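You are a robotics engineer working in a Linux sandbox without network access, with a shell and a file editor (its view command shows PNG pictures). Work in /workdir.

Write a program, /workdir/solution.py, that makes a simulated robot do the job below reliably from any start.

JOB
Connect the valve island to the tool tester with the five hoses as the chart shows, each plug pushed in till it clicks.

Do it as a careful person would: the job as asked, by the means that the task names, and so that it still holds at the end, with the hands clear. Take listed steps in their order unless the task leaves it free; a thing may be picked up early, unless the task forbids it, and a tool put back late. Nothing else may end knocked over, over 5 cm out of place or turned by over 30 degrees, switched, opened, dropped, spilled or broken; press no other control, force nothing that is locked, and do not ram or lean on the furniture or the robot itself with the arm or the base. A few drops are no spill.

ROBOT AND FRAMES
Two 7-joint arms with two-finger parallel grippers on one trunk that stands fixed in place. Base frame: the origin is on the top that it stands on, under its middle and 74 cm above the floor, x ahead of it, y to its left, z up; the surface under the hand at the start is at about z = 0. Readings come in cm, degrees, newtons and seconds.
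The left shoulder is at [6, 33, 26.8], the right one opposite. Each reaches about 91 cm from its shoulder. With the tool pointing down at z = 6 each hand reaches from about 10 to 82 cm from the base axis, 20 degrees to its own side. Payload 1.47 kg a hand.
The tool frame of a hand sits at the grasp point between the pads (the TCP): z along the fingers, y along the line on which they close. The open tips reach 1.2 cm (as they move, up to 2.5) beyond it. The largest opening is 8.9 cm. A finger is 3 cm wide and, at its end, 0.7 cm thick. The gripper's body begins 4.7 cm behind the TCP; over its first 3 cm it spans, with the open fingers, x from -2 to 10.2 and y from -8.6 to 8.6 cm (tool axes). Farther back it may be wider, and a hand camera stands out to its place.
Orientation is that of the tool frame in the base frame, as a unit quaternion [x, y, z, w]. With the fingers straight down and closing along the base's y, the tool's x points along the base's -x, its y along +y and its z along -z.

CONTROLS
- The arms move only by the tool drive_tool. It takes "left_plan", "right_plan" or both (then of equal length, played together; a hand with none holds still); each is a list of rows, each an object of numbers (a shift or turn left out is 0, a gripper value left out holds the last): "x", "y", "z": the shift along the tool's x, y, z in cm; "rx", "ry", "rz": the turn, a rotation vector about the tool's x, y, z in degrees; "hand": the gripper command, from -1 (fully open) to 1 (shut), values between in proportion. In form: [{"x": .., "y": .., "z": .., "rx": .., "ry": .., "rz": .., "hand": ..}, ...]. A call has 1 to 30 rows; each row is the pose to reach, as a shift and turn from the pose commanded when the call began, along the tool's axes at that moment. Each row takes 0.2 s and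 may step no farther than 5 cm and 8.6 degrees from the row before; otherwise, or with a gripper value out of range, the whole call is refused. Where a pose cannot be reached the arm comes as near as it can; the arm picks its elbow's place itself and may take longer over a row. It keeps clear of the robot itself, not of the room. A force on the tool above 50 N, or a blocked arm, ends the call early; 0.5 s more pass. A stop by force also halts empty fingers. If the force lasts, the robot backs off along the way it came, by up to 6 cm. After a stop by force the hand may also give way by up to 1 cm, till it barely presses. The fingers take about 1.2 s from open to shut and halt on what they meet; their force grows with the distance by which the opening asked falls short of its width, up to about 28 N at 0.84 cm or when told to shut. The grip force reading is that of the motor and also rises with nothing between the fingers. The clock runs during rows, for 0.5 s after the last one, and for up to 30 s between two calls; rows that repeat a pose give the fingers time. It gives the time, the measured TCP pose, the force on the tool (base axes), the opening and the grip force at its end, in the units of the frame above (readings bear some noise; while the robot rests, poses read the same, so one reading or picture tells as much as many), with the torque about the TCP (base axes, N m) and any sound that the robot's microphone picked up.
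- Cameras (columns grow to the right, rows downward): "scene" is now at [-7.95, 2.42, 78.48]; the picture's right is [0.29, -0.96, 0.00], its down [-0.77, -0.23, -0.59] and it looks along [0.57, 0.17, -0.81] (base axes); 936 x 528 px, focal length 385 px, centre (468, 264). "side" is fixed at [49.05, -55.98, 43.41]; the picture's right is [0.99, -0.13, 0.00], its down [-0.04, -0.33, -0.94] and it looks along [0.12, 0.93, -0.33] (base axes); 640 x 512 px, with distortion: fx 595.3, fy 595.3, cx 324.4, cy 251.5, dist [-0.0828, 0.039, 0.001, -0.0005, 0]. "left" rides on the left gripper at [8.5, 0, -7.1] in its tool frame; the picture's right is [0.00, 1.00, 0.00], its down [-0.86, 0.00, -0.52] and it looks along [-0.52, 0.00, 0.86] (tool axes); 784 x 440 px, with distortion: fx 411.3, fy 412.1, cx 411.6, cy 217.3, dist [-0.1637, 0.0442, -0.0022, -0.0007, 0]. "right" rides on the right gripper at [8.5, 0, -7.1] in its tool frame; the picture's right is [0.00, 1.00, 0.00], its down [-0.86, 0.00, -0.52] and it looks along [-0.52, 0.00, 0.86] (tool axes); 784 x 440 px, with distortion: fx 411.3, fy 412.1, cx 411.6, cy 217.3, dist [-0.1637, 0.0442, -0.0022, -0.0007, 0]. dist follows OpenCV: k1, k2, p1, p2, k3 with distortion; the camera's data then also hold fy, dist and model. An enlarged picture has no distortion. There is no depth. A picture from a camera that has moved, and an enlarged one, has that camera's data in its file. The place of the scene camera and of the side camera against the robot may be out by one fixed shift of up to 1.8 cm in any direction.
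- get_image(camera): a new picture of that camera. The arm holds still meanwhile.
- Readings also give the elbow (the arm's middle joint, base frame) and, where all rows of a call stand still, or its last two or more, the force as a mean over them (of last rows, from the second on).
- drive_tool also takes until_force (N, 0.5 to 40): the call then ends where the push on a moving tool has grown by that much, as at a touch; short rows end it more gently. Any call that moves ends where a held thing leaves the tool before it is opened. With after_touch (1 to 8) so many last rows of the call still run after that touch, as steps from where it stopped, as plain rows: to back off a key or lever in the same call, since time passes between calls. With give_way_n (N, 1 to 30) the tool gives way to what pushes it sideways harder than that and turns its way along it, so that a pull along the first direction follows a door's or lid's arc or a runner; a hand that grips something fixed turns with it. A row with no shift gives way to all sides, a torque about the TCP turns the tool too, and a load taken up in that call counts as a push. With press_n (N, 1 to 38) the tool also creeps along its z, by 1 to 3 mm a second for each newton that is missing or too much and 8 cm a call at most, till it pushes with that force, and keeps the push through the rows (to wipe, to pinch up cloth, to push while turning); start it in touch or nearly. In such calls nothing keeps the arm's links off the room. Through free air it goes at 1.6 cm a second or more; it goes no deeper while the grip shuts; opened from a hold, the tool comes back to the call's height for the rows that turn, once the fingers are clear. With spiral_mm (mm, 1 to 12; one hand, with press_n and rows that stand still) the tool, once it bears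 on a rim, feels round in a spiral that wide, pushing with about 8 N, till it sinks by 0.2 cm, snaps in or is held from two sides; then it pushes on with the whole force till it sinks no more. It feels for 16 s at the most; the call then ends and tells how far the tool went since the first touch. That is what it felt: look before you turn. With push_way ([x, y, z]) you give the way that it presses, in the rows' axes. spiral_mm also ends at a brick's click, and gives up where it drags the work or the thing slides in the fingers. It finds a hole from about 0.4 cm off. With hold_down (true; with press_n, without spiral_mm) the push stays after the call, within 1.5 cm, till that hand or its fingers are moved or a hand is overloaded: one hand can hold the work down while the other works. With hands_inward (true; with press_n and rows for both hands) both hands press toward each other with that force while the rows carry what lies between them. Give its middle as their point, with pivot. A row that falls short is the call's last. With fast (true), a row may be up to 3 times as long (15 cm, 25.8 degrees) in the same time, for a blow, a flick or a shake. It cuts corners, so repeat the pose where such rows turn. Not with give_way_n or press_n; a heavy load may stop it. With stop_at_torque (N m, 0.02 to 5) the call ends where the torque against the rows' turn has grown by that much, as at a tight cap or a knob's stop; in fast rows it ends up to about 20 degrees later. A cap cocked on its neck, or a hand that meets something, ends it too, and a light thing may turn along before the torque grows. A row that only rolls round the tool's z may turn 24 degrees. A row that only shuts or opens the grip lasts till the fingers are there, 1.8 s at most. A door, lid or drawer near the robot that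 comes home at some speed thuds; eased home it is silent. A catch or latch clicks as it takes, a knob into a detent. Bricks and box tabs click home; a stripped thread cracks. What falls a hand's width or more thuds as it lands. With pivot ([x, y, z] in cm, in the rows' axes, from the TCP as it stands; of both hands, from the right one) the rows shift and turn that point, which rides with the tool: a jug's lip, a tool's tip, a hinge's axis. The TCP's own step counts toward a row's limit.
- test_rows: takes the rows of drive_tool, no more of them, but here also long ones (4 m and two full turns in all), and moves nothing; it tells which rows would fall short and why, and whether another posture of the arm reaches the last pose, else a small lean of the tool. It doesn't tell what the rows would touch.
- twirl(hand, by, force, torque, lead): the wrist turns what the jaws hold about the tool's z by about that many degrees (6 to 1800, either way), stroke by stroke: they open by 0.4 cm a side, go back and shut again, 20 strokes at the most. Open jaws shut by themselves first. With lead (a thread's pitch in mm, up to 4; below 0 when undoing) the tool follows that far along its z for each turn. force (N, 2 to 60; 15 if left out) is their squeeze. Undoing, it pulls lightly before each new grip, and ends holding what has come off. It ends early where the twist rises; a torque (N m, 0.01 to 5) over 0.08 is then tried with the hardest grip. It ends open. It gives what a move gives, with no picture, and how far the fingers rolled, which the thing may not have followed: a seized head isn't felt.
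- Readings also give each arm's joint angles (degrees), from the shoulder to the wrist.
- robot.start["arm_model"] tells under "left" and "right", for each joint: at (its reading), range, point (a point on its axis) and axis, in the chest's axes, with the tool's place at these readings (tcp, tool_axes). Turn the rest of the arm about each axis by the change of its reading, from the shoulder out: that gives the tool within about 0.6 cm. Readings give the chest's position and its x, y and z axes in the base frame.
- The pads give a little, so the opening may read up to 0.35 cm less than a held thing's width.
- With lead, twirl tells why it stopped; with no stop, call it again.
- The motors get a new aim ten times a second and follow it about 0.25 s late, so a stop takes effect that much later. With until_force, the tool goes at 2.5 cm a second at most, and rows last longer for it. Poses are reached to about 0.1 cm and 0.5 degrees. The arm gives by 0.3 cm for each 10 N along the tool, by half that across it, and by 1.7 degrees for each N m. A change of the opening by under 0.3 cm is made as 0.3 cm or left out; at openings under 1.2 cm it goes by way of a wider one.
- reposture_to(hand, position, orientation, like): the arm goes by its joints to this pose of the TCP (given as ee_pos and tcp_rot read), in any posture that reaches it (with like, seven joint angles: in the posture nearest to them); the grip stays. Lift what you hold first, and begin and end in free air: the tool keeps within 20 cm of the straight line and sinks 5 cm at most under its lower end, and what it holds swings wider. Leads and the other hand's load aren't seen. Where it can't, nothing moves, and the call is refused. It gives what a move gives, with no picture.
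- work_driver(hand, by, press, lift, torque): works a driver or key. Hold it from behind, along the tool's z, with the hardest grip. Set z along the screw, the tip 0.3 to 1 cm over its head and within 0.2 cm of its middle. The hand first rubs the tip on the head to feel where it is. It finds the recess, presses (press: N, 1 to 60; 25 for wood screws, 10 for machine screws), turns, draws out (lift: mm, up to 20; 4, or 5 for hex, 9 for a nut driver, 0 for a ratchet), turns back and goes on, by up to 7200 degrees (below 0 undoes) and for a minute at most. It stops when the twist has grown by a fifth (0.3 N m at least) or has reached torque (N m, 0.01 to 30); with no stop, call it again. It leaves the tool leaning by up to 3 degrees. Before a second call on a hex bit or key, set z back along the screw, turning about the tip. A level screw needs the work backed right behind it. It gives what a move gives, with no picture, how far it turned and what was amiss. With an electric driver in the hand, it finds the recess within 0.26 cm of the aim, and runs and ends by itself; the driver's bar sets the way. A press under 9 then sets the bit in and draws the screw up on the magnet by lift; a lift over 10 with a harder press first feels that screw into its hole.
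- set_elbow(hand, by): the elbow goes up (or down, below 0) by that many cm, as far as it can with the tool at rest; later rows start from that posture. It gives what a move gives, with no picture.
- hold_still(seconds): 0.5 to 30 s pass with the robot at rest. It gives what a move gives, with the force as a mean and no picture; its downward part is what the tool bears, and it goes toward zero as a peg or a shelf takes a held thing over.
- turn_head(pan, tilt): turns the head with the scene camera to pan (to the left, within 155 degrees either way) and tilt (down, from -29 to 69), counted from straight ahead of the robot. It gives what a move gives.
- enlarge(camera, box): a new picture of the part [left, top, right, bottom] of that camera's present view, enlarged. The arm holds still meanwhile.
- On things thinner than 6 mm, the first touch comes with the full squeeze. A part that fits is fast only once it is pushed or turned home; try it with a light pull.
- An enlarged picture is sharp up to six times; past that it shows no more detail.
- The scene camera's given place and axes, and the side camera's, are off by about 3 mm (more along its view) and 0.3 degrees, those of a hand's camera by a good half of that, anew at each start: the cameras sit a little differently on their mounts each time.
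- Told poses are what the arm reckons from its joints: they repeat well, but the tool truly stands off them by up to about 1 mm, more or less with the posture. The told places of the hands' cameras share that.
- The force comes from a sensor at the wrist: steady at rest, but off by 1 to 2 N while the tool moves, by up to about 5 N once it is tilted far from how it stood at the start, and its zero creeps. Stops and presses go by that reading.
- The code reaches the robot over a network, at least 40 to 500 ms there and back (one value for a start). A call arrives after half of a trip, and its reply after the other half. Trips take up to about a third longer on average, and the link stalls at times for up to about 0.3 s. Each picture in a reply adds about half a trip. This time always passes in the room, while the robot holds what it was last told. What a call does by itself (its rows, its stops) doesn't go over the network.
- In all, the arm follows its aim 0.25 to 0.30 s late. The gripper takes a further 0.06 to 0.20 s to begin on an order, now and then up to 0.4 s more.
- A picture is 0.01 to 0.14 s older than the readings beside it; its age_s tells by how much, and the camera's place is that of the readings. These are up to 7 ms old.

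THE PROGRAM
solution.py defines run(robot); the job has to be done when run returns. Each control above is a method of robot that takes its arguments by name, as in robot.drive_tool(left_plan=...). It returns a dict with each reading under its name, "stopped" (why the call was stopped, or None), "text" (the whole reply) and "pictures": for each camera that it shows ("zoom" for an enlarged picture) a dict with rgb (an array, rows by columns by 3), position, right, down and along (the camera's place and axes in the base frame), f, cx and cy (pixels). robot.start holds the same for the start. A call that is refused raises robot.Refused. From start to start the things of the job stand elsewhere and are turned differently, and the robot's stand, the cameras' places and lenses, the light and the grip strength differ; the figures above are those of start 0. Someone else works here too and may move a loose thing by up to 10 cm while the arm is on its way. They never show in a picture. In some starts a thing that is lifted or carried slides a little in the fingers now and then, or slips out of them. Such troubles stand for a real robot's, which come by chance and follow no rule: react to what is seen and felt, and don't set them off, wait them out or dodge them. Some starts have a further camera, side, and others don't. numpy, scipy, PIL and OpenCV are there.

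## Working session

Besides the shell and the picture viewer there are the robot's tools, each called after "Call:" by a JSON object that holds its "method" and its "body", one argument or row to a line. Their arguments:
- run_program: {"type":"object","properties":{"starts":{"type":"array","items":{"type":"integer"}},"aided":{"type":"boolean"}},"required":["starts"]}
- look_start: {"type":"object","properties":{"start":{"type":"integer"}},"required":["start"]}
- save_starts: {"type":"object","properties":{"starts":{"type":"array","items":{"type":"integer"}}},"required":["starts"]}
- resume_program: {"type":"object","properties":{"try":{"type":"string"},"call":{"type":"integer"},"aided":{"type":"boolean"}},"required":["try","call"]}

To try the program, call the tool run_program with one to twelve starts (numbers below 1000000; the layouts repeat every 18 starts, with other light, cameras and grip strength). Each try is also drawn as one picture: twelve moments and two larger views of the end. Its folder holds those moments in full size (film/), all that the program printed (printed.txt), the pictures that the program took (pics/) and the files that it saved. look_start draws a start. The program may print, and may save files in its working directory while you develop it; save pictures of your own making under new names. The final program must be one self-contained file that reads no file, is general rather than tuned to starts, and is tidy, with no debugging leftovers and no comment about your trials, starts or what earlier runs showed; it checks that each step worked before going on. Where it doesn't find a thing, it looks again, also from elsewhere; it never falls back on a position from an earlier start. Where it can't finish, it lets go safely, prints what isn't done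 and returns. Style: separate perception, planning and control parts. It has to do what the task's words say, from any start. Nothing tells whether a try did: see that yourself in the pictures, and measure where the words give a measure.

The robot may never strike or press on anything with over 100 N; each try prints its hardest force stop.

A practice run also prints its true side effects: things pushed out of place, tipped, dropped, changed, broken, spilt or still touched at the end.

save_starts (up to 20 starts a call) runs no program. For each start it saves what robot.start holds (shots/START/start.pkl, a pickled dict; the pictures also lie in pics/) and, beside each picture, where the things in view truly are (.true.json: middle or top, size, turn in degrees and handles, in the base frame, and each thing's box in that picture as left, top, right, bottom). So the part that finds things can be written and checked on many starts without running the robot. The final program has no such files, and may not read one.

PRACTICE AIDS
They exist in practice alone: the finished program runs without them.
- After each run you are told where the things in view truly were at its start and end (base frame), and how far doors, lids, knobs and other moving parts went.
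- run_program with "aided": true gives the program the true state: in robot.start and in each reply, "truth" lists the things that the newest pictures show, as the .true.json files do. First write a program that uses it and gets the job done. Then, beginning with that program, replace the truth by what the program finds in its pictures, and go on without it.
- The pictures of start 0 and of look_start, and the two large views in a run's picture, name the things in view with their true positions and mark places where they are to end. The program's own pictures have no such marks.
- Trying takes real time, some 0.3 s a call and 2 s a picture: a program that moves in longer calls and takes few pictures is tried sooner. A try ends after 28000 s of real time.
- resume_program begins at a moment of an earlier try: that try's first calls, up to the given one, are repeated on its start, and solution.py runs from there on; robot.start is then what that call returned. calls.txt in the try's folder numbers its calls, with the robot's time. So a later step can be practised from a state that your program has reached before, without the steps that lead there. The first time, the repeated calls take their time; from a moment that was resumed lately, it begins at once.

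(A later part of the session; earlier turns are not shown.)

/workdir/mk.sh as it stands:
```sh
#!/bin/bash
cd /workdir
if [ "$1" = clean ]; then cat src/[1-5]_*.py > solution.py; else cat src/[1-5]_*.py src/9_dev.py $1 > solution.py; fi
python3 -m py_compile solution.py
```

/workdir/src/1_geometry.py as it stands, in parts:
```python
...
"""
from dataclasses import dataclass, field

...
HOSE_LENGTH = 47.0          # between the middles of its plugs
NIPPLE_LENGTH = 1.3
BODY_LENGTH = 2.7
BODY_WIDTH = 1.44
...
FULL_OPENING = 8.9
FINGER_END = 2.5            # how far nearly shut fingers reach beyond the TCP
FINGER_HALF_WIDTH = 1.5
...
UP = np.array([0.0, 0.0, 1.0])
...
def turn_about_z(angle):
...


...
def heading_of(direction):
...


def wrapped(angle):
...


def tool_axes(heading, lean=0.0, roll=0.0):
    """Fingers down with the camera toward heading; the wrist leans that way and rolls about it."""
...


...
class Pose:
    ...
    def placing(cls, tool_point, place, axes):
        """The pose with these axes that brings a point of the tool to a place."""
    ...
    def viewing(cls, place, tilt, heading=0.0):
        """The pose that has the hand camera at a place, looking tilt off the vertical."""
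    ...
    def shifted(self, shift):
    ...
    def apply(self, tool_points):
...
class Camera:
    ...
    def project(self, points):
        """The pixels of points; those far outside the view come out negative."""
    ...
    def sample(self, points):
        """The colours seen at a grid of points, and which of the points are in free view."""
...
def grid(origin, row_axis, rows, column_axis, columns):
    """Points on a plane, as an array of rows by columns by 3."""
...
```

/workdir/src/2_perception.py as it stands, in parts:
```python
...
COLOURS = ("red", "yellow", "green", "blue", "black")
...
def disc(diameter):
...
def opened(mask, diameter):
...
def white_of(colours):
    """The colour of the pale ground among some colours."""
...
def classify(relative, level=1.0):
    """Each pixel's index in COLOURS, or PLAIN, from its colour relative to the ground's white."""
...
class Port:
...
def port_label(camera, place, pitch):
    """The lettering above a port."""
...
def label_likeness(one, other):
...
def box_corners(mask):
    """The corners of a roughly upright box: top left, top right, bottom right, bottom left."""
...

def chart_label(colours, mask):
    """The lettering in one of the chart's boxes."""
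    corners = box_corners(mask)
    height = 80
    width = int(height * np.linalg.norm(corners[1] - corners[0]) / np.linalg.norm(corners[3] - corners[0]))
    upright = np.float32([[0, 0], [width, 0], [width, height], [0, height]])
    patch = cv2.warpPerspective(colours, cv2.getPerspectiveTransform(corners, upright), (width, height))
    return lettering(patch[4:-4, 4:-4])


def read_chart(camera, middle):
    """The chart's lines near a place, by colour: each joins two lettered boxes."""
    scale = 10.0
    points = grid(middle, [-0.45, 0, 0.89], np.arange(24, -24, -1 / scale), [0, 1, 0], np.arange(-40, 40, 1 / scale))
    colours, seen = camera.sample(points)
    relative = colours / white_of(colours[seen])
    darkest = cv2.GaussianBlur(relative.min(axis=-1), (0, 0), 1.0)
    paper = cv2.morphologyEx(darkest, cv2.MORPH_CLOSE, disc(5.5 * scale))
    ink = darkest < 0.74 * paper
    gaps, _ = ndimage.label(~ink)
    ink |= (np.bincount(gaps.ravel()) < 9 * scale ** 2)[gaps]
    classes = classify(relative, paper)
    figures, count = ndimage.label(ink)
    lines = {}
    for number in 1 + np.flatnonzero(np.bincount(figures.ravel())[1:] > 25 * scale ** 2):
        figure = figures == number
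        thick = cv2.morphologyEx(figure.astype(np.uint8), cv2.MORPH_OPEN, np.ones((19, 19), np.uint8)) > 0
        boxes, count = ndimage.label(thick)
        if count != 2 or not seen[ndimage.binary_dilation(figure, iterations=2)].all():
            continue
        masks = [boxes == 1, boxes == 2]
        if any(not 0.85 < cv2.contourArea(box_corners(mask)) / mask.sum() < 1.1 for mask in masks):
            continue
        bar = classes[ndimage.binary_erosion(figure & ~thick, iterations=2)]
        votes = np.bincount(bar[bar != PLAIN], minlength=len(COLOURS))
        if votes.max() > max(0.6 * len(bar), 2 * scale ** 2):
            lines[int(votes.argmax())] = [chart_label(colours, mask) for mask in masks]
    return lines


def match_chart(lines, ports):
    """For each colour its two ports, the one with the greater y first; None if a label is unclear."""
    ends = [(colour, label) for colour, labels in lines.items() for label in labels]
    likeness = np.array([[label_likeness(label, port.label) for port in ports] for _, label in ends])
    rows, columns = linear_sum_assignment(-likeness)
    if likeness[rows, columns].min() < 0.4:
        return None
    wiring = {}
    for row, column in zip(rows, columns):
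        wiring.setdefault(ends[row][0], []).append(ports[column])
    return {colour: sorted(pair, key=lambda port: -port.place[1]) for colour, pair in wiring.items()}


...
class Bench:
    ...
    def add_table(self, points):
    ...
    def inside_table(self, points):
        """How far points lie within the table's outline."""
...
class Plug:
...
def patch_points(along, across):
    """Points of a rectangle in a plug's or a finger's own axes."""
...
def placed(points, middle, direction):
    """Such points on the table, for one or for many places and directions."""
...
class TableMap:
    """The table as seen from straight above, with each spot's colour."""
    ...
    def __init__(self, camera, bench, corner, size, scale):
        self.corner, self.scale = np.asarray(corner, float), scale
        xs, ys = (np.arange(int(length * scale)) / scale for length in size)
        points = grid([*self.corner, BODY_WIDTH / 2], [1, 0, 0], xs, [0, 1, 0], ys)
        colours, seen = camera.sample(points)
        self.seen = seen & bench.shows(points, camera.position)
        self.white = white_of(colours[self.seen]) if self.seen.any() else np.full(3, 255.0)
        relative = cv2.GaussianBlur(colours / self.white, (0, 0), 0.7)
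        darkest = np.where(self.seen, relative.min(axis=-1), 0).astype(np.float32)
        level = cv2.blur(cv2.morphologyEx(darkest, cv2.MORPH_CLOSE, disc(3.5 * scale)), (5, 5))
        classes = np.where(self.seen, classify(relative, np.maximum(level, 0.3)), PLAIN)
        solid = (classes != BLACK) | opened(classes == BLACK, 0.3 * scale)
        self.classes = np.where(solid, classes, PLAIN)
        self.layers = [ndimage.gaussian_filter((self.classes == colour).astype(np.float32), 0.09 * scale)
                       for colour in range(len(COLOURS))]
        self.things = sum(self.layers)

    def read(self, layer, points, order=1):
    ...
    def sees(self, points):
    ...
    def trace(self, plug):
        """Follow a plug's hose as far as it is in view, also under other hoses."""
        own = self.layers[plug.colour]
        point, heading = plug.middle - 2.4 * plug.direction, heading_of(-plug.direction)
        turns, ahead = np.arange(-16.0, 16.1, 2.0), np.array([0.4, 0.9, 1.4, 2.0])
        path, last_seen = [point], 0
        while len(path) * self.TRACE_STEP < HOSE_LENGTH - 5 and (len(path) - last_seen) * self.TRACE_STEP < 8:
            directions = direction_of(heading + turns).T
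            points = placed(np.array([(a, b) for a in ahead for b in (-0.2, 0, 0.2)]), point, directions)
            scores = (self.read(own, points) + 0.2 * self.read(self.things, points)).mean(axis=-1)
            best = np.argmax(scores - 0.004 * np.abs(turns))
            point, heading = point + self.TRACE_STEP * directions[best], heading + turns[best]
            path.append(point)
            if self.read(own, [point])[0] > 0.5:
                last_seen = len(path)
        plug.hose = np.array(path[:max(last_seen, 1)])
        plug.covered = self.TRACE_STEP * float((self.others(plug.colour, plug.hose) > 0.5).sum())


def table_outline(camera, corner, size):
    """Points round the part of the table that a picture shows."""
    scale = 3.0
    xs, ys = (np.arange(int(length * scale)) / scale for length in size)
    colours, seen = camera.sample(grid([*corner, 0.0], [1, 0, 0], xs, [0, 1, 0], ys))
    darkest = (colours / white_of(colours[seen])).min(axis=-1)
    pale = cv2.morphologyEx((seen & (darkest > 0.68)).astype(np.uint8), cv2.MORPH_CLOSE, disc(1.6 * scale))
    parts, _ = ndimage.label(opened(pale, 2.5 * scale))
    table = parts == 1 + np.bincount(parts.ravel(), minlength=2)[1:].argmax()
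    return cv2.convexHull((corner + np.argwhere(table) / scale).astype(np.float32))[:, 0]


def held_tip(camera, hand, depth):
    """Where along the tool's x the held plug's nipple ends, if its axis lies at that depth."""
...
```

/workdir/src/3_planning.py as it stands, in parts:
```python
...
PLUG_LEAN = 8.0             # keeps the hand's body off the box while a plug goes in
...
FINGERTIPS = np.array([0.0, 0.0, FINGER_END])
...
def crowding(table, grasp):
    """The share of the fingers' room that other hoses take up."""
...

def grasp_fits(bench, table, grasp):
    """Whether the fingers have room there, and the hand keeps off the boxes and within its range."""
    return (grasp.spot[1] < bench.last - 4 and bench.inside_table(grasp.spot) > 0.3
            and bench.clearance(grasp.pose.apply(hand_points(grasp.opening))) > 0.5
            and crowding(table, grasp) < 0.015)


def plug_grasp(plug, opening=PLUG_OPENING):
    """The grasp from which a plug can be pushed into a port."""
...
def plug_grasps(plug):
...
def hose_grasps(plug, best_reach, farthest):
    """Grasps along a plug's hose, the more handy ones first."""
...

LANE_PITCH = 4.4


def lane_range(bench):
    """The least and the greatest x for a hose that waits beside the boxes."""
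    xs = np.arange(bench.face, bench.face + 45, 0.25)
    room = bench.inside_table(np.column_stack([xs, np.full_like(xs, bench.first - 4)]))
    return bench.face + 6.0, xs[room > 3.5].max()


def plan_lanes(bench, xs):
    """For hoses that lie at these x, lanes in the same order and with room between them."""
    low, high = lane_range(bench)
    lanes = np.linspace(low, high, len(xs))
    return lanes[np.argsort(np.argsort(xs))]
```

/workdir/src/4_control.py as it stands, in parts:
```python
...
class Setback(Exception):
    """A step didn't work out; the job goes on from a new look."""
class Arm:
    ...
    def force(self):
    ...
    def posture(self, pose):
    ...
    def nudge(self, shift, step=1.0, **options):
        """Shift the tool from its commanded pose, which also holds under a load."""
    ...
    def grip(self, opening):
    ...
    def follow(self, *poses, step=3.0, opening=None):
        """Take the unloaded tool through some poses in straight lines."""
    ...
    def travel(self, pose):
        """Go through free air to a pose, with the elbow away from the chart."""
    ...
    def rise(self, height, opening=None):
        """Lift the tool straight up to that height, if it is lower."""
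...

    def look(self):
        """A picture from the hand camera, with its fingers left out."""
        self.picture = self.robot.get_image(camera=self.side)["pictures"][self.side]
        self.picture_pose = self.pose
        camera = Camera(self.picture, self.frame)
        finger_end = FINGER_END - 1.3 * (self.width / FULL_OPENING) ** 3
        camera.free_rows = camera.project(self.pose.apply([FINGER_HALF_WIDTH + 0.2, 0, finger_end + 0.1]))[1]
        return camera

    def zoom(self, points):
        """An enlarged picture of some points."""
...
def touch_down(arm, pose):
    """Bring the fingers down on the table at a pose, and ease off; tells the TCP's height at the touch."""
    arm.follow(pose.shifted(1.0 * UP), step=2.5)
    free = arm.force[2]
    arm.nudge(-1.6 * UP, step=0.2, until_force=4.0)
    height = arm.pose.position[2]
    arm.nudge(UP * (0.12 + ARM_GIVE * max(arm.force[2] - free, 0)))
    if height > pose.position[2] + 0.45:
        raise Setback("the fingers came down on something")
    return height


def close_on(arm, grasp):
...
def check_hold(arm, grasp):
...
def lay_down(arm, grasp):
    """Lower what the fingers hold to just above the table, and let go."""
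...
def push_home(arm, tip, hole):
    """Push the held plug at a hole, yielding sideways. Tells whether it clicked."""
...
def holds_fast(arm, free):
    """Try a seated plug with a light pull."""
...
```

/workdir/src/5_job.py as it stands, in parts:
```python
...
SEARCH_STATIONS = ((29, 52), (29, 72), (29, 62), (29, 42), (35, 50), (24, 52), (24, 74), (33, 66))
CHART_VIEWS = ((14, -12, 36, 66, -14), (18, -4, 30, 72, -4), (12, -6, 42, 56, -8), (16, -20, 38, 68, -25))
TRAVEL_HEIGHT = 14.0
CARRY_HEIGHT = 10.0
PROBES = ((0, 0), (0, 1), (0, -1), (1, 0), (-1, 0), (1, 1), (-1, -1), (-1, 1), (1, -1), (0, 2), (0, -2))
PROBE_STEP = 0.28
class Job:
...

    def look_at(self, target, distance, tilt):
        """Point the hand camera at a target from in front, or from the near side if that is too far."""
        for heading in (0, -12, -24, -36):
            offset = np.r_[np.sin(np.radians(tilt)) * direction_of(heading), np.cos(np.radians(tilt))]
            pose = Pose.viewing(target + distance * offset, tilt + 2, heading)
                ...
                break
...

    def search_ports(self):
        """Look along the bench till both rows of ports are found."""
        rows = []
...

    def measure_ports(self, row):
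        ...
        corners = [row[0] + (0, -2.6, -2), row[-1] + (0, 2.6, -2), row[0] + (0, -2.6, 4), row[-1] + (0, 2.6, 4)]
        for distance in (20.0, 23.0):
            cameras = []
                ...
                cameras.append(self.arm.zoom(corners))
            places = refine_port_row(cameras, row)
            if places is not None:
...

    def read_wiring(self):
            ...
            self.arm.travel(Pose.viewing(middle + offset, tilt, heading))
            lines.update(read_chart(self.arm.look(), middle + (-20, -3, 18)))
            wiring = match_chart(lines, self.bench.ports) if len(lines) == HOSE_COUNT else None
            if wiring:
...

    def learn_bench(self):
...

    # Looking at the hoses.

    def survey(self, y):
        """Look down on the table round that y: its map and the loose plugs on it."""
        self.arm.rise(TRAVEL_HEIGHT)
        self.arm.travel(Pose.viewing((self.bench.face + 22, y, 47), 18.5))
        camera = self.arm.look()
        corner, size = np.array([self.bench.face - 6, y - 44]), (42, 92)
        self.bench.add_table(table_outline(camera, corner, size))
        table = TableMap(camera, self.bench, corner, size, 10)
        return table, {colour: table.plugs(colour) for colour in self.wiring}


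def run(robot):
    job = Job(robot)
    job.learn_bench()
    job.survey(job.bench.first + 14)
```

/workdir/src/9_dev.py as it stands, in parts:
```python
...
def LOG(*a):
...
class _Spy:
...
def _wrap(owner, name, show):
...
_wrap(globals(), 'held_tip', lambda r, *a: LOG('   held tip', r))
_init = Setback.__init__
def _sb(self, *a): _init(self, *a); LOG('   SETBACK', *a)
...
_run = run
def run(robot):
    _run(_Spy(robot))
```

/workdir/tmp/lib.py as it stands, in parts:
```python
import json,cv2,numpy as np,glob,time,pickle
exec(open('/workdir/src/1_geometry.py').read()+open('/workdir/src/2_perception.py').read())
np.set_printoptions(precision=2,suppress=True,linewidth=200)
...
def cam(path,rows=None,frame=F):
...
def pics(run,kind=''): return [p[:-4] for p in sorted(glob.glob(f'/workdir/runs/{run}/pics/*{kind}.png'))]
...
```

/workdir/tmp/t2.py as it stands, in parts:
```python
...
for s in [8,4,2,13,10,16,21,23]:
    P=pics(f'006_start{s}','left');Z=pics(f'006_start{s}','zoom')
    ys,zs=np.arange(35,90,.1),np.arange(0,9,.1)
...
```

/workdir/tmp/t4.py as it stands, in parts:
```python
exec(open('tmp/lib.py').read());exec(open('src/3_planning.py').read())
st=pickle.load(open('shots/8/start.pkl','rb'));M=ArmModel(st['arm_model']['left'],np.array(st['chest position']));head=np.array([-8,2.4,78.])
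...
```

View /workdir/tmp/ov.jpg

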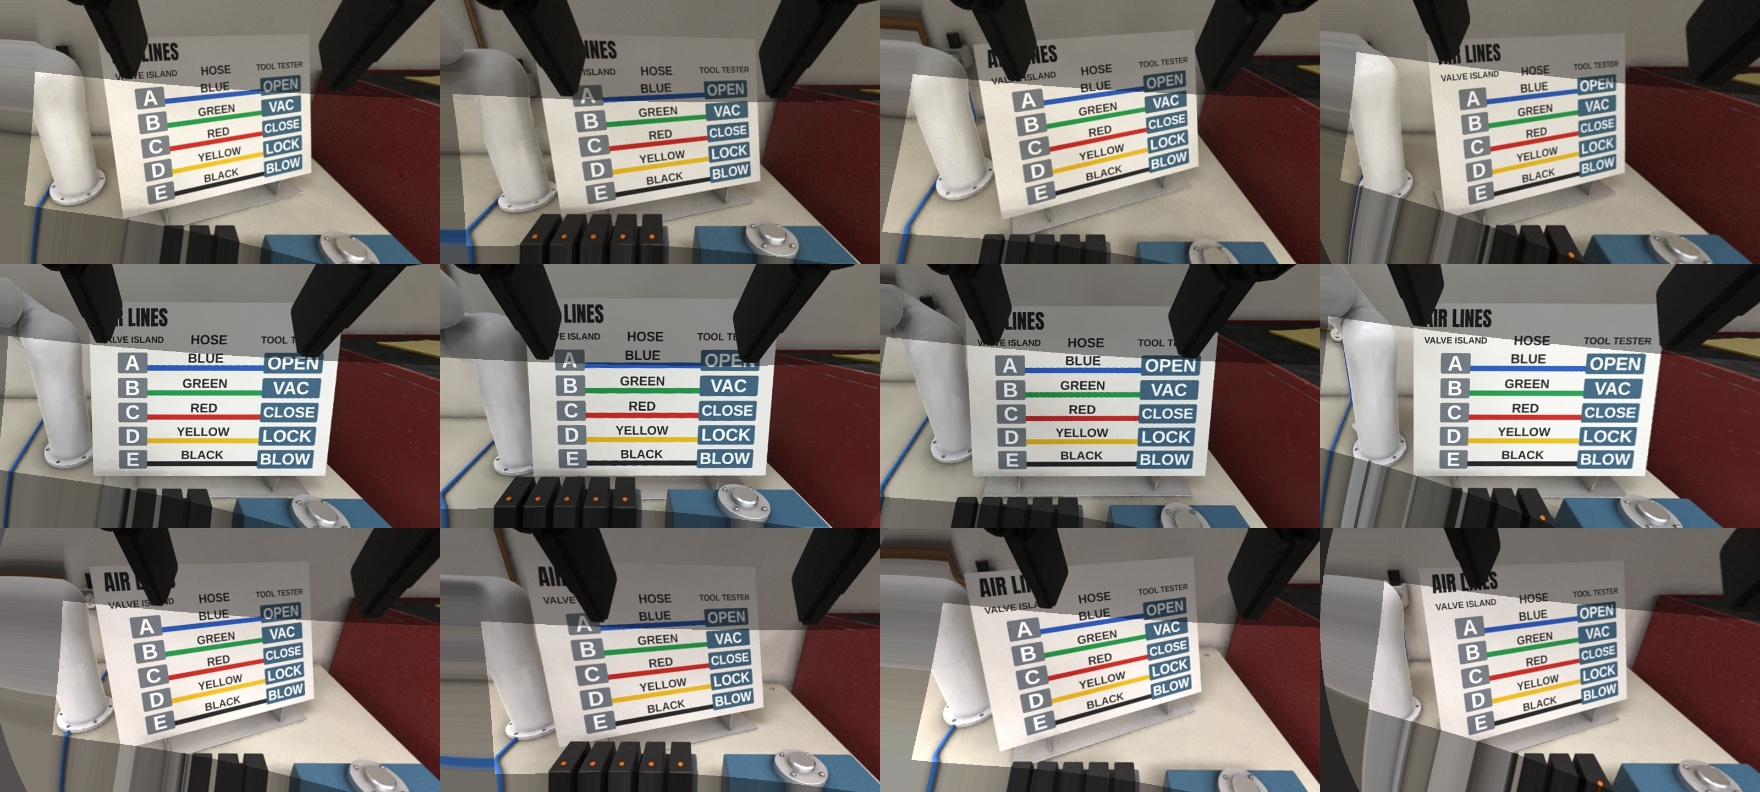

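```bash
cd /workdir; cat > tmp/t5.py <<'E'
exec(open('tmp/lib.py').read())
o=[]
for s in (0,7):
    r=[]
    for n in pics(f'008_start{s}','left')[-4:][::3]:
        c=cam(n);scale=10
        points = grid([-13,59,18], [-0.45, 0, 0.89], np.arange(24, -24, -.1), [0, 1, 0], np.arange(-40, 40, .1))
        colours, seen = c.sample(points)
        relative = colours / white_of(colours[seen])
        darkest = cv2.GaussianBlur(relative.min(axis=-1), (0, 0), 1.0)
        paper = cv2.morphologyEx(darkest, cv2.MORPH_CLOSE, disc(5.5 * scale))
        ink = darkest < 0.74 * paper;i0=ink.copy()
        gaps, _ = ndimage.label(~ink)
        ink |= (np.bincount(gaps.ravel()) < 9 * scale ** 2)[gaps]
        thick = cv2.morphologyEx(ink.astype(np.uint8), cv2.MORPH_OPEN, np.ones((19, 19), np.uint8)) > 0
        r.append((np.dstack([i0,ink,thick])*255).astype(np.uint8)[60:400,150:650])
    o.append(np.hstack(r))
cv2.imwrite('tmp/ov.png',np.vstack(o))
E
python3 tmp/t5.py
```

```text
(no output)
```

View /workdir/tmp/ov.png

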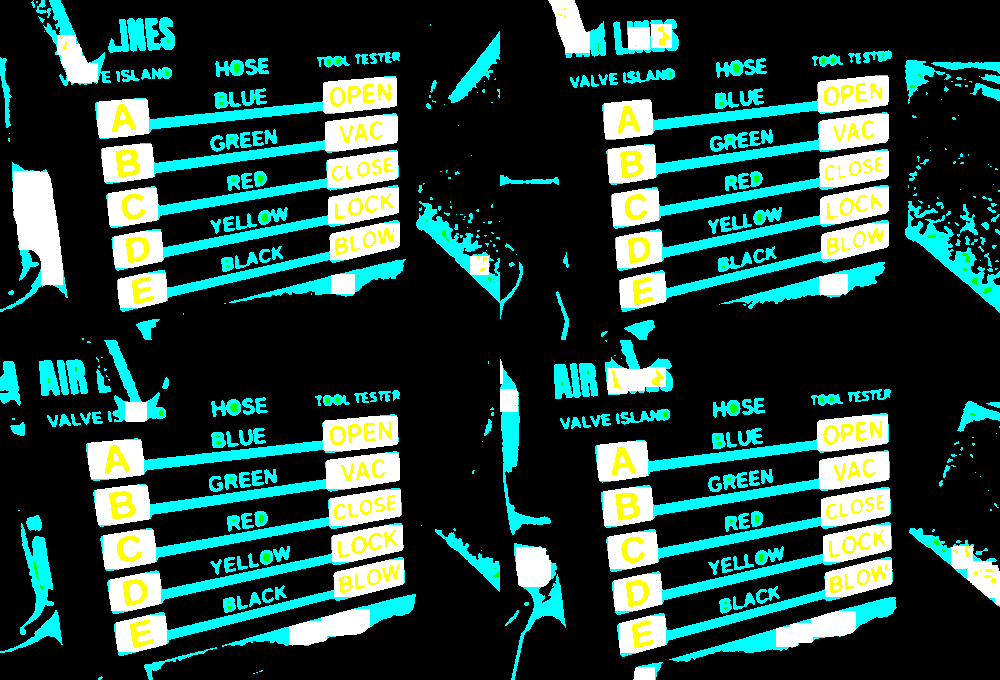

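```bash
cd /workdir; python3 - <<'E'
s=open('src/2_perception.py').read()
a=s.index('def read_chart');b=s.index('def match_chart')
s=s[:a]+'''def read_chart(camera, middle):
    """The chart's lines near a place, by colour: each joins two lettered boxes."""
    scale = 12.0
    points = grid(middle, [-0.45, 0, 0.89], np.arange(24, -24, -1 / scale), [0, 1, 0], np.arange(-36, 36, 1 / scale))
    colours, seen = camera.sample(points)
    relative = cv2.GaussianBlur(colours / white_of(colours[seen]), (0, 0), 0.7)
    darkest = relative.min(axis=-1)
    paper = cv2.morphologyEx(darkest, cv2.MORPH_CLOSE, disc(5.5 * scale))
    ink = (darkest < 0.76 * paper) & (darkest < 0.45 * paper + 0.55 * cv2.erode(darkest, disc(0.8 * scale)))
    gaps, _ = ndimage.label(~ink)
    ink |= (np.bincount(gaps.ravel()) < 9 * scale ** 2)[gaps]
    thick = cv2.morphologyEx(ink.astype(np.uint8), cv2.MORPH_OPEN, np.ones((21, 21), np.uint8)) > 0
    boxes, _ = ndimage.label(thick)
    classes, lines = classify(relative, paper), {}
    for colour in range(len(COLOURS)):
        bars, _ = ndimage.label(opened((classes == colour) & ink & ~thick, 0.4 * scale))
        for number, (_, columns) in enumerate(ndimage.find_objects(bars), 1):
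            if columns.stop - columns.start < 8 * scale:
                continue
            near = cv2.dilate((bars == number).astype(np.uint8), np.ones((1, 17), np.uint8)) > 0
            ends = [boxes == box for box in np.unique(boxes[near & thick])]
            if len(ends) == 2 and all(seen[end].all() and is_box(end) for end in ends):
                lines[colour] = [chart_label(colours, end) for end in ends]
    return lines


'''+s[b:]
s=s.replace('''def chart_label(''','''def is_box(mask):
    corners = box_corners(mask)
    width, height = np.linalg.norm(corners[[1, 3]] - corners[0], axis=1)
    return 0.9 * height < width < 4 * height and 0.82 < cv2.contourArea(corners) / mask.sum() < 1.1


def chart_label(''')
open('src/2_perception.py','w').write(s)
E
cat > tmp/t5.py <<'E'
exec(open('tmp/lib.py').read())
import re
for s in range(9):
    L=open(f'runs/008_start{s}/log.txt').read()
    rows=[np.linspace(*np.array(l.split(),float).reshape(2,3),5) for l in re.findall(r'fine \[(.*)\]',L)]
    Z=pics(f'008_start{s}','zoom')
    ports=[Port(p,port_label(cam(z),p,3.6)) for r,z in ((rows[1],Z[3]),(rows[0],Z[1])) for p in r]
    o=[]
    for n in [p for p in pics(f'008_start{s}','left')][5:9]:
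        lines=read_chart(cam(n),np.array([-13,rows[1][0,1]+16,18]))
        K=np.array([[label_likeness(l,p.label) for p in ports] for v in lines.values() for l in v]);K.sort(1)
        w=match_chart(lines,ports);ok=all([ports.index(p) for p in v]==[[8,2],[9,3],[5,1],[6,0],[7,4]][c] for c,v in w.items()) if w else None
        o.append(f'{len(lines)} {ok} min {K[:,-1].min():.2f} gap {(K[:,-1]-K[:,-2]).min():.2f}')
    print(s,' | '.join(o))
for s in [8,4,2,13,10,16,21,23]: print(len(read_chart(cam(pics(f'006_start{s}','left')[2]),np.array([-13,59,18]))),end=' ')
E
python3 tmp/t5.py
```

```text
0 5 True min 0.71 gap 0.22 | 5 True min 0.75 gap 0.22 | 5 True min 0.68 gap 0.21 | 5 True min 0.68 gap 0.24
1 5 True min 0.89 gap 0.25 | 5 None min 0.07 gap 0.20 | 5 True min 0.87 gap 0.23 | 5 True min 0.78 gap 0.28
2 5 True min 0.60 gap 0.28 | 5 None min 0.10 gap 0.07 | 5 True min 0.92 gap 0.28 | 5 True min 0.85 gap 0.28
3 4 True min 0.89 gap 0.29 | 4 True min 0.89 gap 0.28 | 4 True min 0.88 gap 0.25 | 5 True min 0.90 gap 0.26
4 5 True min 0.89 gap 0.24 | 5 None min 0.04 gap 0.12 | 5 True min 0.81 gap 0.22 | 5 True min 0.88 gap 0.25
5 5 True min 0.69 gap 0.27 | 4 True min 0.71 gap 0.22 | 4 True min 0.64 gap 0.21 | 5 True min 0.66 gap 0.29
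6 5 True min 0.74 gap 0.24 | 5 True min 0.81 gap 0.23 | 5 True min 0.73 gap 0.22 | 5 True min 0.79 gap 0.23
7 5 True min 0.68 gap 0.16 | 5 True min 0.71 gap 0.19 | 4 True min 0.61 gap 0.22 | 5 True min 0.61 gap 0.22
8 5 True min 0.93 gap 0.27 | 5 True min 0.71 gap 0.31 | 5 True min 0.92 gap 0.32 | 4 True min 0.94 gap 0.31
4 5 5 5 5 5 5 5 
```

```bash
cd /workdir; python3 - <<'E'
s=open('src/2_perception.py').read()
s=s.replace('''def table_outline(''','''    def hose_at(self, colour, spot):
        """The middle and the direction of a hose near a spot, or None."""
        points = self.corner + np.argwhere(self.classes == colour) / self.scale
        for _ in range(2):
            near = points[np.linalg.norm(points - spot, axis=1) < 1.9]
            if not 1.0 < len(near) / self.scale ** 2 < 3.4:
                return None
            spot = near.mean(axis=0)
        direction = np.linalg.eigh(np.cov(near.T))[1][:, 1]
        slant = (spot - self.eye[:2]) / self.eye[2]
        return spot + slant * (BODY_WIDTH - HOSE_WIDTH) / 2, direction


def table_outline(''').replace('''plug.hose) > 0.5).sum())


    def hose_at''','''plug.hose) > 0.5).sum())

    def hose_at''')
s=s.replace('''        self.corner, self.scale = np.asarray(corner, float), scale''','''        self.corner, self.scale, self.eye = np.asarray(corner, float), scale, camera.position''')
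s=s.replace('''def match_chart(lines, ports):
    """For each colour its two ports, the one with the greater y first; None if a label is unclear."""''','''def is_legible(labels, ports):
    return all(max(label_likeness(label, port.label) for port in ports) > 0.5 for label in labels)


def match_chart(lines, ports):
    """For each colour its two ports, the one with the greater y first; None if a label is unclear."""''')
open('src/2_perception.py','w').write(s)
s=open('src/1_geometry.py').read()
s=s.replace('''NIPPLE_LENGTH = 1.3''','''HOSE_WIDTH = 0.6
NIPPLE_LENGTH = 1.3''')
open('src/1_geometry.py','w').write(s)

s=open('src/3_planning.py').read()
a=s.index('LANE_PITCH')
s=s[:a]+'''def lane_range(bench):
    """The least and the greatest x for a hose that waits beside the boxes."""
    xs = np.arange(bench.face, bench.face + 45, 0.25)
    room = bench.inside_table(np.column_stack([xs, np.full_like(xs, bench.first - 4)]))
    return bench.face + 6.0, xs[room > 3.5].max()


def plan_lanes(bench, plugs):
    """The x of a lane for each colour, in the order in which the hoses lie."""
    order = sorted(plugs, key=lambda colour: np.mean([plug.middle[0] for plug in plugs[colour]]))
    return dict(zip(order, np.linspace(*lane_range(bench), len(order))))


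def is_in_the_way(bench, plugs):
    """Whether a loose hose lies where the finished loops are to lie."""
    return any(plug.middle[1] > bench.first + 5 for plug in plugs)


def staging_cost(colour, lane, waiting, bench):
    """How much drawing this hose into its lane would stir the other waiting hoses."""
    others = np.vstack([np.empty((0, 2))] + [np.vstack([plug.tip, plug.middle, plug.hose])
                                             for other, plugs in waiting.items() if other != colour for plug in plugs])
    in_lane = (np.abs(others[:, 0] - lane) < 2.0) & (others[:, 1] < bench.first + 2)
    return 4 * max(plug.covered for plug in waiting[colour]) + min(0.1 * in_lane.sum(), 2.0)


def staging_grasps(plugs):
    """Grasps near a hose's near end, each with the length of hose from there to its far tip."""
    near = min(plugs, key=lambda plug: plug.middle[1])
    if len(plugs) == 2 or near.direction[1] < 0:
        return [(grasp, HOSE_LENGTH + 4 - grasp.reach) for grasp in hose_grasps(near, 11.0, 24.0)]
    return [(grasp, grasp.reach) for grasp in hose_grasps(near, 40.0, 42.0)]


def staging_path(bench, grasp, length, lane):
    """The fingers' way that draws a hose into its lane, with its far tip just beside the boxes."""
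    end = bench.first - 1.0 - length
    entry = max(grasp.spot[1] - max(5.0, 0.6 * abs(lane - grasp.spot[0])), end)
    axes = tool_axes(90.0 * np.sign(grasp.heading))
    drift = 0.3 * (np.mean(lane_range(bench)) + 2 - lane)
    return [grasp.pose.shifted(5 * UP), Pose.placing(FINGERTIPS, [lane, entry, 5.0], axes),
            Pose.placing(FINGERTIPS, [lane + drift, end, 4.0], axes)]


def clear_spot_shift(bench, table, plug, anchor):
    """The shortest shift that brings a plug to where the fingers have room for it, or None."""
    shifts = np.array([(dx, dy) for dx in np.arange(-14, 14.1, 1.0) for dy in np.arange(-4, 14.1, 1.0)])
    for shift in shifts[np.argsort(np.linalg.norm(shifts, axis=1))]:
        moved = Plug(plug.colour, plug.middle + shift, plug.direction)
        grasp = plug_grasp(moved, opening=5.0)
        room = placed(patch_points((-4, 4, 17), np.linspace(-3.2, 3.2, 15)), moved.middle, moved.direction)
        slack = anchor is None or np.linalg.norm(moved.middle - anchor.place[:2]) < HOSE_LENGTH - 5
        if (slack and np.linalg.norm(shift) > 2 and bench.inside_table(moved.middle) > 4 and table.sees(room).all()
                and table.others(plug.colour, room).max() < 0.5 and grasp_fits(bench, table, grasp)):
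            return shift
    return None


'''
open('src/3_planning.py','w').write(s)

s=open('src/4_control.py').read()
s=s.replace('''    arm.follow(pose.shifted(1.0 * UP), step=2.5)
    free = arm.force[2]
    arm.nudge(-1.6 * UP, step=0.2, until_force=4.0)''','''    arm.follow(pose.shifted(1.5 * UP), step=2.5)
    free = arm.force[2]
    arm.nudge(-2.0 * UP, step=0.25, until_force=4.0)''')
open('src/4_control.py','w').write(s)

s=open('src/5_job.py').read()
a=s.index('    def look_at');b=s.index('    def search_ports')
s=s[:a]+s[b:]
a=s.index('        for distance in (20.0');b=s.index('            places = refine')
s=s[:a]+'''        for heading in (0.0, -12.0, -24.0, -36.0):
            # Both views have the same axes, so an error in the camera's mount shifts all ports alike.
            poses = [Pose.viewing(middle + turn_about_z(heading) @ offset, 56, heading)
                     for offset in ((11.5, 0, 15.5), (16.5, 0, 9.5))]
            if any(self.arm.posture(pose.shifted([1.0, 1.0, 0])) is None for pose in poses):
                continue
            cameras = []
            for pose in poses:
                self.arm.travel(pose)
                cameras.append(self.arm.zoom(corners))
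'''+s[b:]
s=s.replace('''            lines.update(read_chart(self.arm.look(), middle + (-20, -3, 18)))
''','''            seen = read_chart(self.arm.look(past_fingers=True), middle + (-20, -3, 18))
            lines.update({colour: labels for colour, labels in seen.items() if is_legible(labels, self.bench.ports)})
''')
s=s.replace('((14, -12, 36, 66, -14), (18, -4, 30, 72, -4), (12, -6, 42, 56, -8), (16, -20, 38, 68, -25))','((14, -10, 36, 70, -10), (16, -20, 38, 70, -25), (15, -2, 32, 76, -2), (12, -6, 42, 62, -8))')
a=s.index('    # Looking at the hoses.')
s=s[:a]+'''    # Looking at the hoses.

    def survey(self, y):
        """Look down on the table round that y: its map, and the loose plugs on it by colour."""
        self.arm.rise(TRAVEL_HEIGHT, opening=2.4 if abs(self.arm.width - 2.4) > 0.6 else None)
        self.arm.travel(Pose.viewing((self.bench.face + 23, y, 50), 21))
        camera = self.arm.look()
        corner, size = np.array([self.bench.face - 6, y - 46]), (42, 96)
        self.bench.add_table(table_outline(camera, corner, size))
        table = TableMap(camera, self.bench, corner, size, 10)
        plugs = {}
        for colour, ports in self.wiring.items():
            taken = [port for port in ports if port in self.connected]
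            if len(taken) < 2:
                plugs[colour] = [plug for plug in table.plugs(colour)
                                 if all(np.linalg.norm(plug.middle - port.place[:2]) > 4 for port in taken)]
        return table, plugs

    def look_again(self, grasp):
        """From close above a grasp, that grasp as the thing now lies."""
        self.arm.travel(grasp.pose.shifted(HOVER * UP))
        table = TableMap(self.arm.look(), self.bench, grasp.spot - 9, (18, 18), 22)
        colour = grasp.plug.colour
        if grasp.on_plug:
            found = [plug_grasp(plug, grasp.opening) for plug in table.plugs(colour)]
        else:
            found = []
            if (hose := table.hose_at(colour, grasp.spot)) is not None:
                direction = hose[1] * np.sign(hose[1] @ grasp.direction)
                heading = grasp.heading + wrapped(heading_of(direction) - heading_of(grasp.direction))
                found = [replace(grasp, spot=hose[0], direction=direction, heading=heading)]
        for new in found:
            if np.linalg.norm(new.spot - grasp.spot) < 2.0 and new.direction @ grasp.direction > 0.9:
                if grasp_fits(self.bench, table, new, tolerance=2.0):
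                    return new
        raise Setback(f"the {COLOURS[colour]} hose doesn't lie as it did")

    # Handling the hoses.

    def first_fitting(self, table, grasps):
        return next((grasp for grasp in grasps if grasp_fits(self.bench, table, grasp)
                     and self.arm.posture(grasp.pose) is not None), None)

    def take(self, grasp):
        """Take hold of a plug or a hose; tells the grasp as it was made and the table's height."""
        grasp = self.look_again(grasp)
        self.arm.follow(grasp.pose.shifted(7.5 * UP), opening=grasp.opening)
        table_height = touch_down(self.arm, grasp.pose) - grasp.pose.position[2]
        close_on(self.arm, grasp)
        return grasp, table_height

    def stage_one(self, table, waiting):
        """Draw one of the hoses that are in the way into its lane."""
        for colour in sorted(waiting, key=lambda c: staging_cost(c, self.lanes[c], waiting, self.bench)):
            lengths = {id(grasp): length for grasp, length in (options := staging_grasps(waiting[colour]))}
            grasp = self.first_fitting(table, [grasp for grasp, _ in options])
            if grasp is not None:
                length = lengths[id(grasp)]
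                grasp, _ = self.take(grasp)
                self.arm.follow(*staging_path(self.bench, grasp, length, self.lanes[colour]))
                check_hold(self.arm, grasp)
                return lay_down(self.arm, grasp)
        raise Setback("no hose can be drawn aside")

    def free_plug(self, table, plug, anchor):
        """Move a plug by its hose to where the fingers have room for it."""
        grasp = self.first_fitting(table, hose_grasps(plug, 8.0, 20.0))
        shift = clear_spot_shift(self.bench, table, plug, anchor)
        if grasp is None or shift is None:
            raise Setback(f"the {COLOURS[plug.colour]} plug can't be freed")
        grasp, _ = self.take(grasp)
        lifted = grasp.pose.shifted(5 * UP)
        self.arm.follow(lifted, lifted.shifted([*shift, 0]))
        check_hold(self.arm, grasp)
        lay_down(self.arm, grasp)

    def carry(self, grasp, goal):
        """Bring a held plug over the other hoses to a pose in front of a port."""
        start = self.arm.pose
        start = start.shifted(UP * (CARRY_HEIGHT - start.position[2]))
        self.arm.follow(start)
        check_hold(self.arm, grasp)
        above = Pose(np.array([goal.position[0] + 3, goal.position[1], CARRY_HEIGHT]), goal.axes)
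        if above.position[1] - start.position[1] > 22:
            middle = np.array([max(start.position[0], self.bench.face + 12), start.position[1] + 16, CARRY_HEIGHT])
            self.arm.travel(Pose(middle, tool_axes(0.8 * grasp.heading, PLUG_LEAN)))
        self.arm.travel(above)
        check_hold(self.arm, grasp)

    def see_tip(self, tip):
        camera = self.arm.zoom(self.arm.pose.apply([tip + (-2.2, -1, 0), tip + (2.6, 1, 0)]))
        return held_tip(camera, self.arm.pose, tip[2])

    def connect(self, grasp, port):
        """Take a plug and push it into a port till it clicks."""
        arm = self.arm
        grasp, table_height = self.take(grasp)
        tip = (np.r_[grasp.plug.tip, table_height + BODY_WIDTH / 2] - arm.pose.position) @ arm.pose.axes * (1, 0, 1)
        self.see_tip(tip)
        axes, hole = tool_axes(0.0, PLUG_LEAN), port.place + self.aim_error
        self.carry(grasp, Pose.placing(tip, hole + (1.0, 0, 0), axes))
        self.see_tip(tip)
        arm.follow(Pose.placing(tip, hole + (1.6, 0, 0), axes), step=2.0)
        for probe in PROBES:
            aim = hole + PROBE_STEP * np.r_[0, probe]
            arm.follow(Pose.placing(tip, aim + (0.6, 0, 0), axes))
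            free = arm.force
            if push_home(arm, tip, hole):
                seat = arm.pose.apply(tip)
                if holds_fast(arm, free):
                    break
            check_hold(arm, grasp)
            arm.nudge([max(aim[0] + 0.6 - arm.pose.apply(tip)[0], 0.1), 0, 0])
        else:
            raise Setback("the plug didn't go in")
        self.aim_error = seat + (NIPPLE_LENGTH, 0, 0) - port.place
        self.connected.add(port)
        arm.grip(2.3)

    # The order of work.

    def step(self):
        """Look at the table and do the next thing."""
        begun = [colour for colour, ports in self.wiring.items() if len(self.connected & set(ports)) == 1]
        table, plugs = self.survey(self.bench.first + (0 if self.connected else 12))
        if not self.lanes:
            self.lanes = plan_lanes(self.bench, plugs)
        waiting = {colour: found for colour, found in plugs.items() if is_in_the_way(self.bench, found)}
        if waiting and not self.connected:
            return self.stage_one(table, waiting)
        tasks = []
        for colour in begun or plugs:
            if plugs[colour]:
                plug = max(plugs[colour], key=lambda plug: plug.middle[1])
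                open_ports = [port for port in self.wiring[colour] if port not in self.connected]
                tasks.append((plug, open_ports[0]))
        tasks.sort(key=lambda task: (task[0].covered, -self.wiring[task[0].colour][1].place[1]))
        for plug, port in tasks:
            grasp = self.first_fitting(table, plug_grasps(plug))
            if grasp is not None:
                return self.connect(grasp, port)
        if not tasks:
            raise Setback("no loose plug is in view")
        plug = tasks[0][0]
        self.free_plug(table, plug, next((port for port in self.wiring[plug.colour] if port in self.connected), None))

    def recover(self):
        self.arm.grip(2.4)

    def work(self):
        self.learn_bench()
        setbacks = 0
        while len(self.connected) < len(self.bench.ports) and setbacks < 4:
            try:
                self.step()
            except Setback:
                setbacks += 1
                self.recover()
        self.survey(self.bench.first + 12)


def run(robot):
    Job(robot).work()
'''
s=s.replace('CARRY_HEIGHT = 10.0','CARRY_HEIGHT = 10.0\nHOVER = 10.0')
open('src/5_job.py','w').write(s)
s=open('src/4_control.py').read()
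s=s.replace('''    def look(self):
        """A picture from the hand camera, with its fingers left out."""''','''    def look(self, past_fingers=False):
        """A picture from the hand camera; its free view ends where the fingers begin, unless told."""''')
s=s.replace('''        finger_end = FINGER_END - 1.3 * (self.width / FULL_OPENING) ** 3
        camera.free_rows = camera.project(self.pose.apply([FINGER_HALF_WIDTH + 0.2, 0, finger_end + 0.1]))[1]
''','''        if not past_fingers:
            finger_end = FINGER_END - 1.3 * (self.width / FULL_OPENING) ** 3
            camera.free_rows = camera.project(self.pose.apply([FINGER_HALF_WIDTH + 0.2, 0, finger_end + 0.1]))[1]
''')
open('src/4_control.py','w').write(s)
s=open('src/3_planning.py').read()
s=s.replace('def grasp_fits(bench, table, grasp):','def grasp_fits(bench, table, grasp, tolerance=1.0):').replace('''> 0.5
            and crowding(table, grasp) < 0.015)''','''> 0.6 / tolerance
            and crowding(table, grasp) < 0.015 * tolerance)''')
open('src/3_planning.py','w').write(s)
s=open('src/1_geometry.py').read()
s=s.replace('import dataclass, field','import dataclass, field, replace')
open('src/1_geometry.py','w').write(s)
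s=open('src/9_dev.py').read()
s=s.replace('''_init = Setback''','''def _pre(owner, name, show):
    f = getattr(owner, name)
    def g(*a, **k):
        show(*a); return f(*a, **k)
    setattr(owner, name, g)
_pre(Job, 'take', lambda j, g: LOG('## take', COLOURS[g.plug.colour], g.spot, 'reach %.1f h %.0f open %.1f' % (g.reach, g.heading, g.opening)))
_wrap(Job, 'look_again', lambda g, j, g0: LOG('   again', g.spot - g0.spot, 'dh %.1f' % (g.heading - g0.heading)))
_pre(Job, 'connect', lambda j, g, p: LOG('## connect', COLOURS[g.plug.colour], j.bench.ports.index(p), p.place))
_wrap(Job, 'connect', lambda r, j, g, p: LOG('## connected', j.bench.ports.index(p), 'aim error', j.aim_error))
_pre(Job, 'see_tip', lambda j, t: LOG('   tip', t))
_wrap(globals(), 'push_home', lambda r, a, t, h: LOG('   pushed', r, a.pose.apply(t) - h))
_wrap(globals(), 'plan_lanes', lambda r, *a: LOG('   lanes', {COLOURS[c]: round(float(v), 1) for c, v in r.items()}))
_init = Setback''').replace('''    _run(_Spy(robot))''','''    try: _run(_Spy(robot))
    except Exception:
        import traceback; LOG(traceback.format_exc()); print('CRASH', traceback.format_exc()[-150:])''')
open('src/9_dev.py','w').write(s)
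E
./mk.sh
```

```text
  File "solution.py", line 1104
    lengths = {id(grasp): length for grasp, length in (options := staging_grasps(waiting[colour]))}
                                                       ^^^^^^^^^^^^^^^^^^^^^^^^^^^^^^^^^^^^^^^^^^
SyntaxError: assignment expression cannot be used in a comprehension iterable expression
```

Call:
{"method": "run_program", "body": {
  "starts": [4,8]
}}

```text
start 4: the program crashed; ended at 0 s after 0 calls; force stops 0; side effects: none; picture: runs/009_start4/film.png
truly, at the start (base frame, cm): blue hose middle [56.3, 27.0, 0.4]; blue hose plug middle [40.7, 10.3, 0.7], turned 137.0 degrees; blue hose plug middle [71.9, 43.6, 0.7], turned 137.0 degrees; green hose middle [42.9, 27.4, 0.4]; green hose plug middle [28.4, 9.7, 0.7], turned -40.0 degrees; green hose plug middle [57.6, 44.9, 0.7], turned 140.0 degrees; red hose middle [59.6, 17.9, 0.4]; red hose plug middle [42.9, 2.3, 0.7], turned 133.0 degrees; red hose plug middle [76.4, 33.4, 0.7], turned 133.0 degrees; yellow hose middle [56.0, 34.3, 0.4]; yellow hose plug middle [39.5, 18.6, 0.7], turned -47.0 degrees; yellow hose plug middle [72.7, 49.9, 0.7], turned -47.0 degrees; black hose middle [55.7, 19.3, 0.4]; black hose plug middle [39.0, 3.8, 0.7], turned -47.0 degrees; black hose plug middle [72.7, 34.6, 0.7], turned 132.0 degrees; air line chart middle [30.2, 50.3, 16.8], turned 54.0 degrees
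truly, at the end (base frame, cm): blue hose middle [56.3, 27.0, 0.4]; blue hose plug middle [40.7, 10.3, 0.7], turned 137.0 degrees; blue hose plug middle [71.9, 43.6, 0.7], turned 137.0 degrees; green hose middle [42.9, 27.4, 0.4]; green hose plug middle [28.4, 9.7, 0.7], turned -40.0 degrees; green hose plug middle [57.6, 44.9, 0.7], turned 140.0 degrees; red hose middle [59.6, 17.9, 0.4]; red hose plug middle [42.9, 2.3, 0.7], turned 133.0 degrees; red hose plug middle [76.4, 33.4, 0.7], turned 133.0 degrees; yellow hose middle [56.0, 34.3, 0.4]; yellow hose plug middle [39.5, 18.6, 0.7], turned -47.0 degrees; yellow hose plug middle [72.7, 49.9, 0.7], turned -47.0 degrees; black hose middle [55.7, 19.3, 0.4]; black hose plug middle [39.0, 3.8, 0.7], turned -47.0 degrees; black hose plug middle [72.7, 34.6, 0.7], turned 132.0 degrees; air line chart middle [30.2, 50.3, 16.8], turned 54.0 degrees
Traceback (most recent call last):
  File "solution.py", line 1104
    lengths = {id(grasp): length for grasp, length in (options := staging_grasps(waiting[colour]))}
                                                       ^^^^^^^^^^^^^^^^^^^^^^^^^^^^^^^^^^^^^^^^^^
SyntaxError: assignment expression cannot be used in a comprehension iterable expression

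start 8: the program crashed; ended at 0 s after 0 calls; force stops 0; side effects: none; picture: runs/009_start8/film.png
truly, at the start (base frame, cm): blue hose middle [58.4, 29.3, 0.4]; blue hose plug middle [42.3, 13.0, 0.7], turned -45.0 degrees; blue hose plug middle [74.6, 45.4, 0.7], turned -45.0 degrees; green hose middle [50.7, 36.8, 0.4]; green hose plug middle [33.8, 21.4, 0.7], turned 131.0 degrees; green hose plug middle [67.7, 52.0, 0.7], turned 132.0 degrees; red hose middle [52.9, 23.6, 0.6]; red hose plug middle [42.0, 3.7, 0.7], turned 141.0 degrees; red hose plug middle [57.8, 45.5, 0.8], turned 154.0 degrees; yellow hose middle [53.2, 29.9, 0.4]; yellow hose plug middle [37.6, 13.2, 0.7], turned -43.0 degrees; yellow hose plug middle [68.9, 46.4, 0.7], turned -44.0 degrees; black hose middle [65.8, 23.3, 0.4]; black hose plug middle [50.4, 6.4, 0.7], turned 136.0 degrees; black hose plug middle [80.6, 40.7, 0.7], turned 142.0 degrees; air line chart middle [30.7, 46.8, 16.8], turned 47.0 degrees
truly, at the end (base frame, cm): blue hose middle [58.4, 29.3, 0.4]; blue hose plug middle [42.3, 13.0, 0.7], turned -45.0 degrees; blue hose plug middle [74.6, 45.4, 0.7], turned -45.0 degrees; green hose middle [50.7, 36.8, 0.4]; green hose plug middle [33.8, 21.4, 0.7], turned 131.0 degrees; green hose plug middle [67.7, 52.0, 0.7], turned 132.0 degrees; red hose middle [52.9, 23.6, 0.6]; red hose plug middle [42.0, 3.7, 0.7], turned 141.0 degrees; red hose plug middle [57.8, 45.5, 0.8], turned 154.0 degrees; yellow hose middle [53.2, 29.9, 0.4]; yellow hose plug middle [37.6, 13.2, 0.7], turned -43.0 degrees; yellow hose plug middle [68.9, 46.4, 0.7], turned -44.0 degrees; black hose middle [65.8, 23.3, 0.4]; black hose plug middle [50.4, 6.4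, 0.7], turned 136.0 degrees; black hose plug middle [80.6, 40.7, 0.7], turned 142.0 degrees; air line chart middle [30.7, 46.8, 16.8], turned 47.0 degrees
Traceback (most recent call last):
  File "solution.py", line 1104
    lengths = {id(grasp): length for grasp, length in (options := staging_grasps(waiting[colour]))}
                                                       ^^^^^^^^^^^^^^^^^^^^^^^^^^^^^^^^^^^^^^^^^^
SyntaxError: assignment expression cannot be used in a comprehension iterable expression
```

```bash
cd /workdir; grep -E '^##|SETB|REFUS|lanes|fine|again|tip|pushed|Error' runs/009_start4/log.txt | grep -v enlarge | cut -c1-130 | head -90
```

```text
grep: runs/009_start4/log.txt: No such file or directory
```

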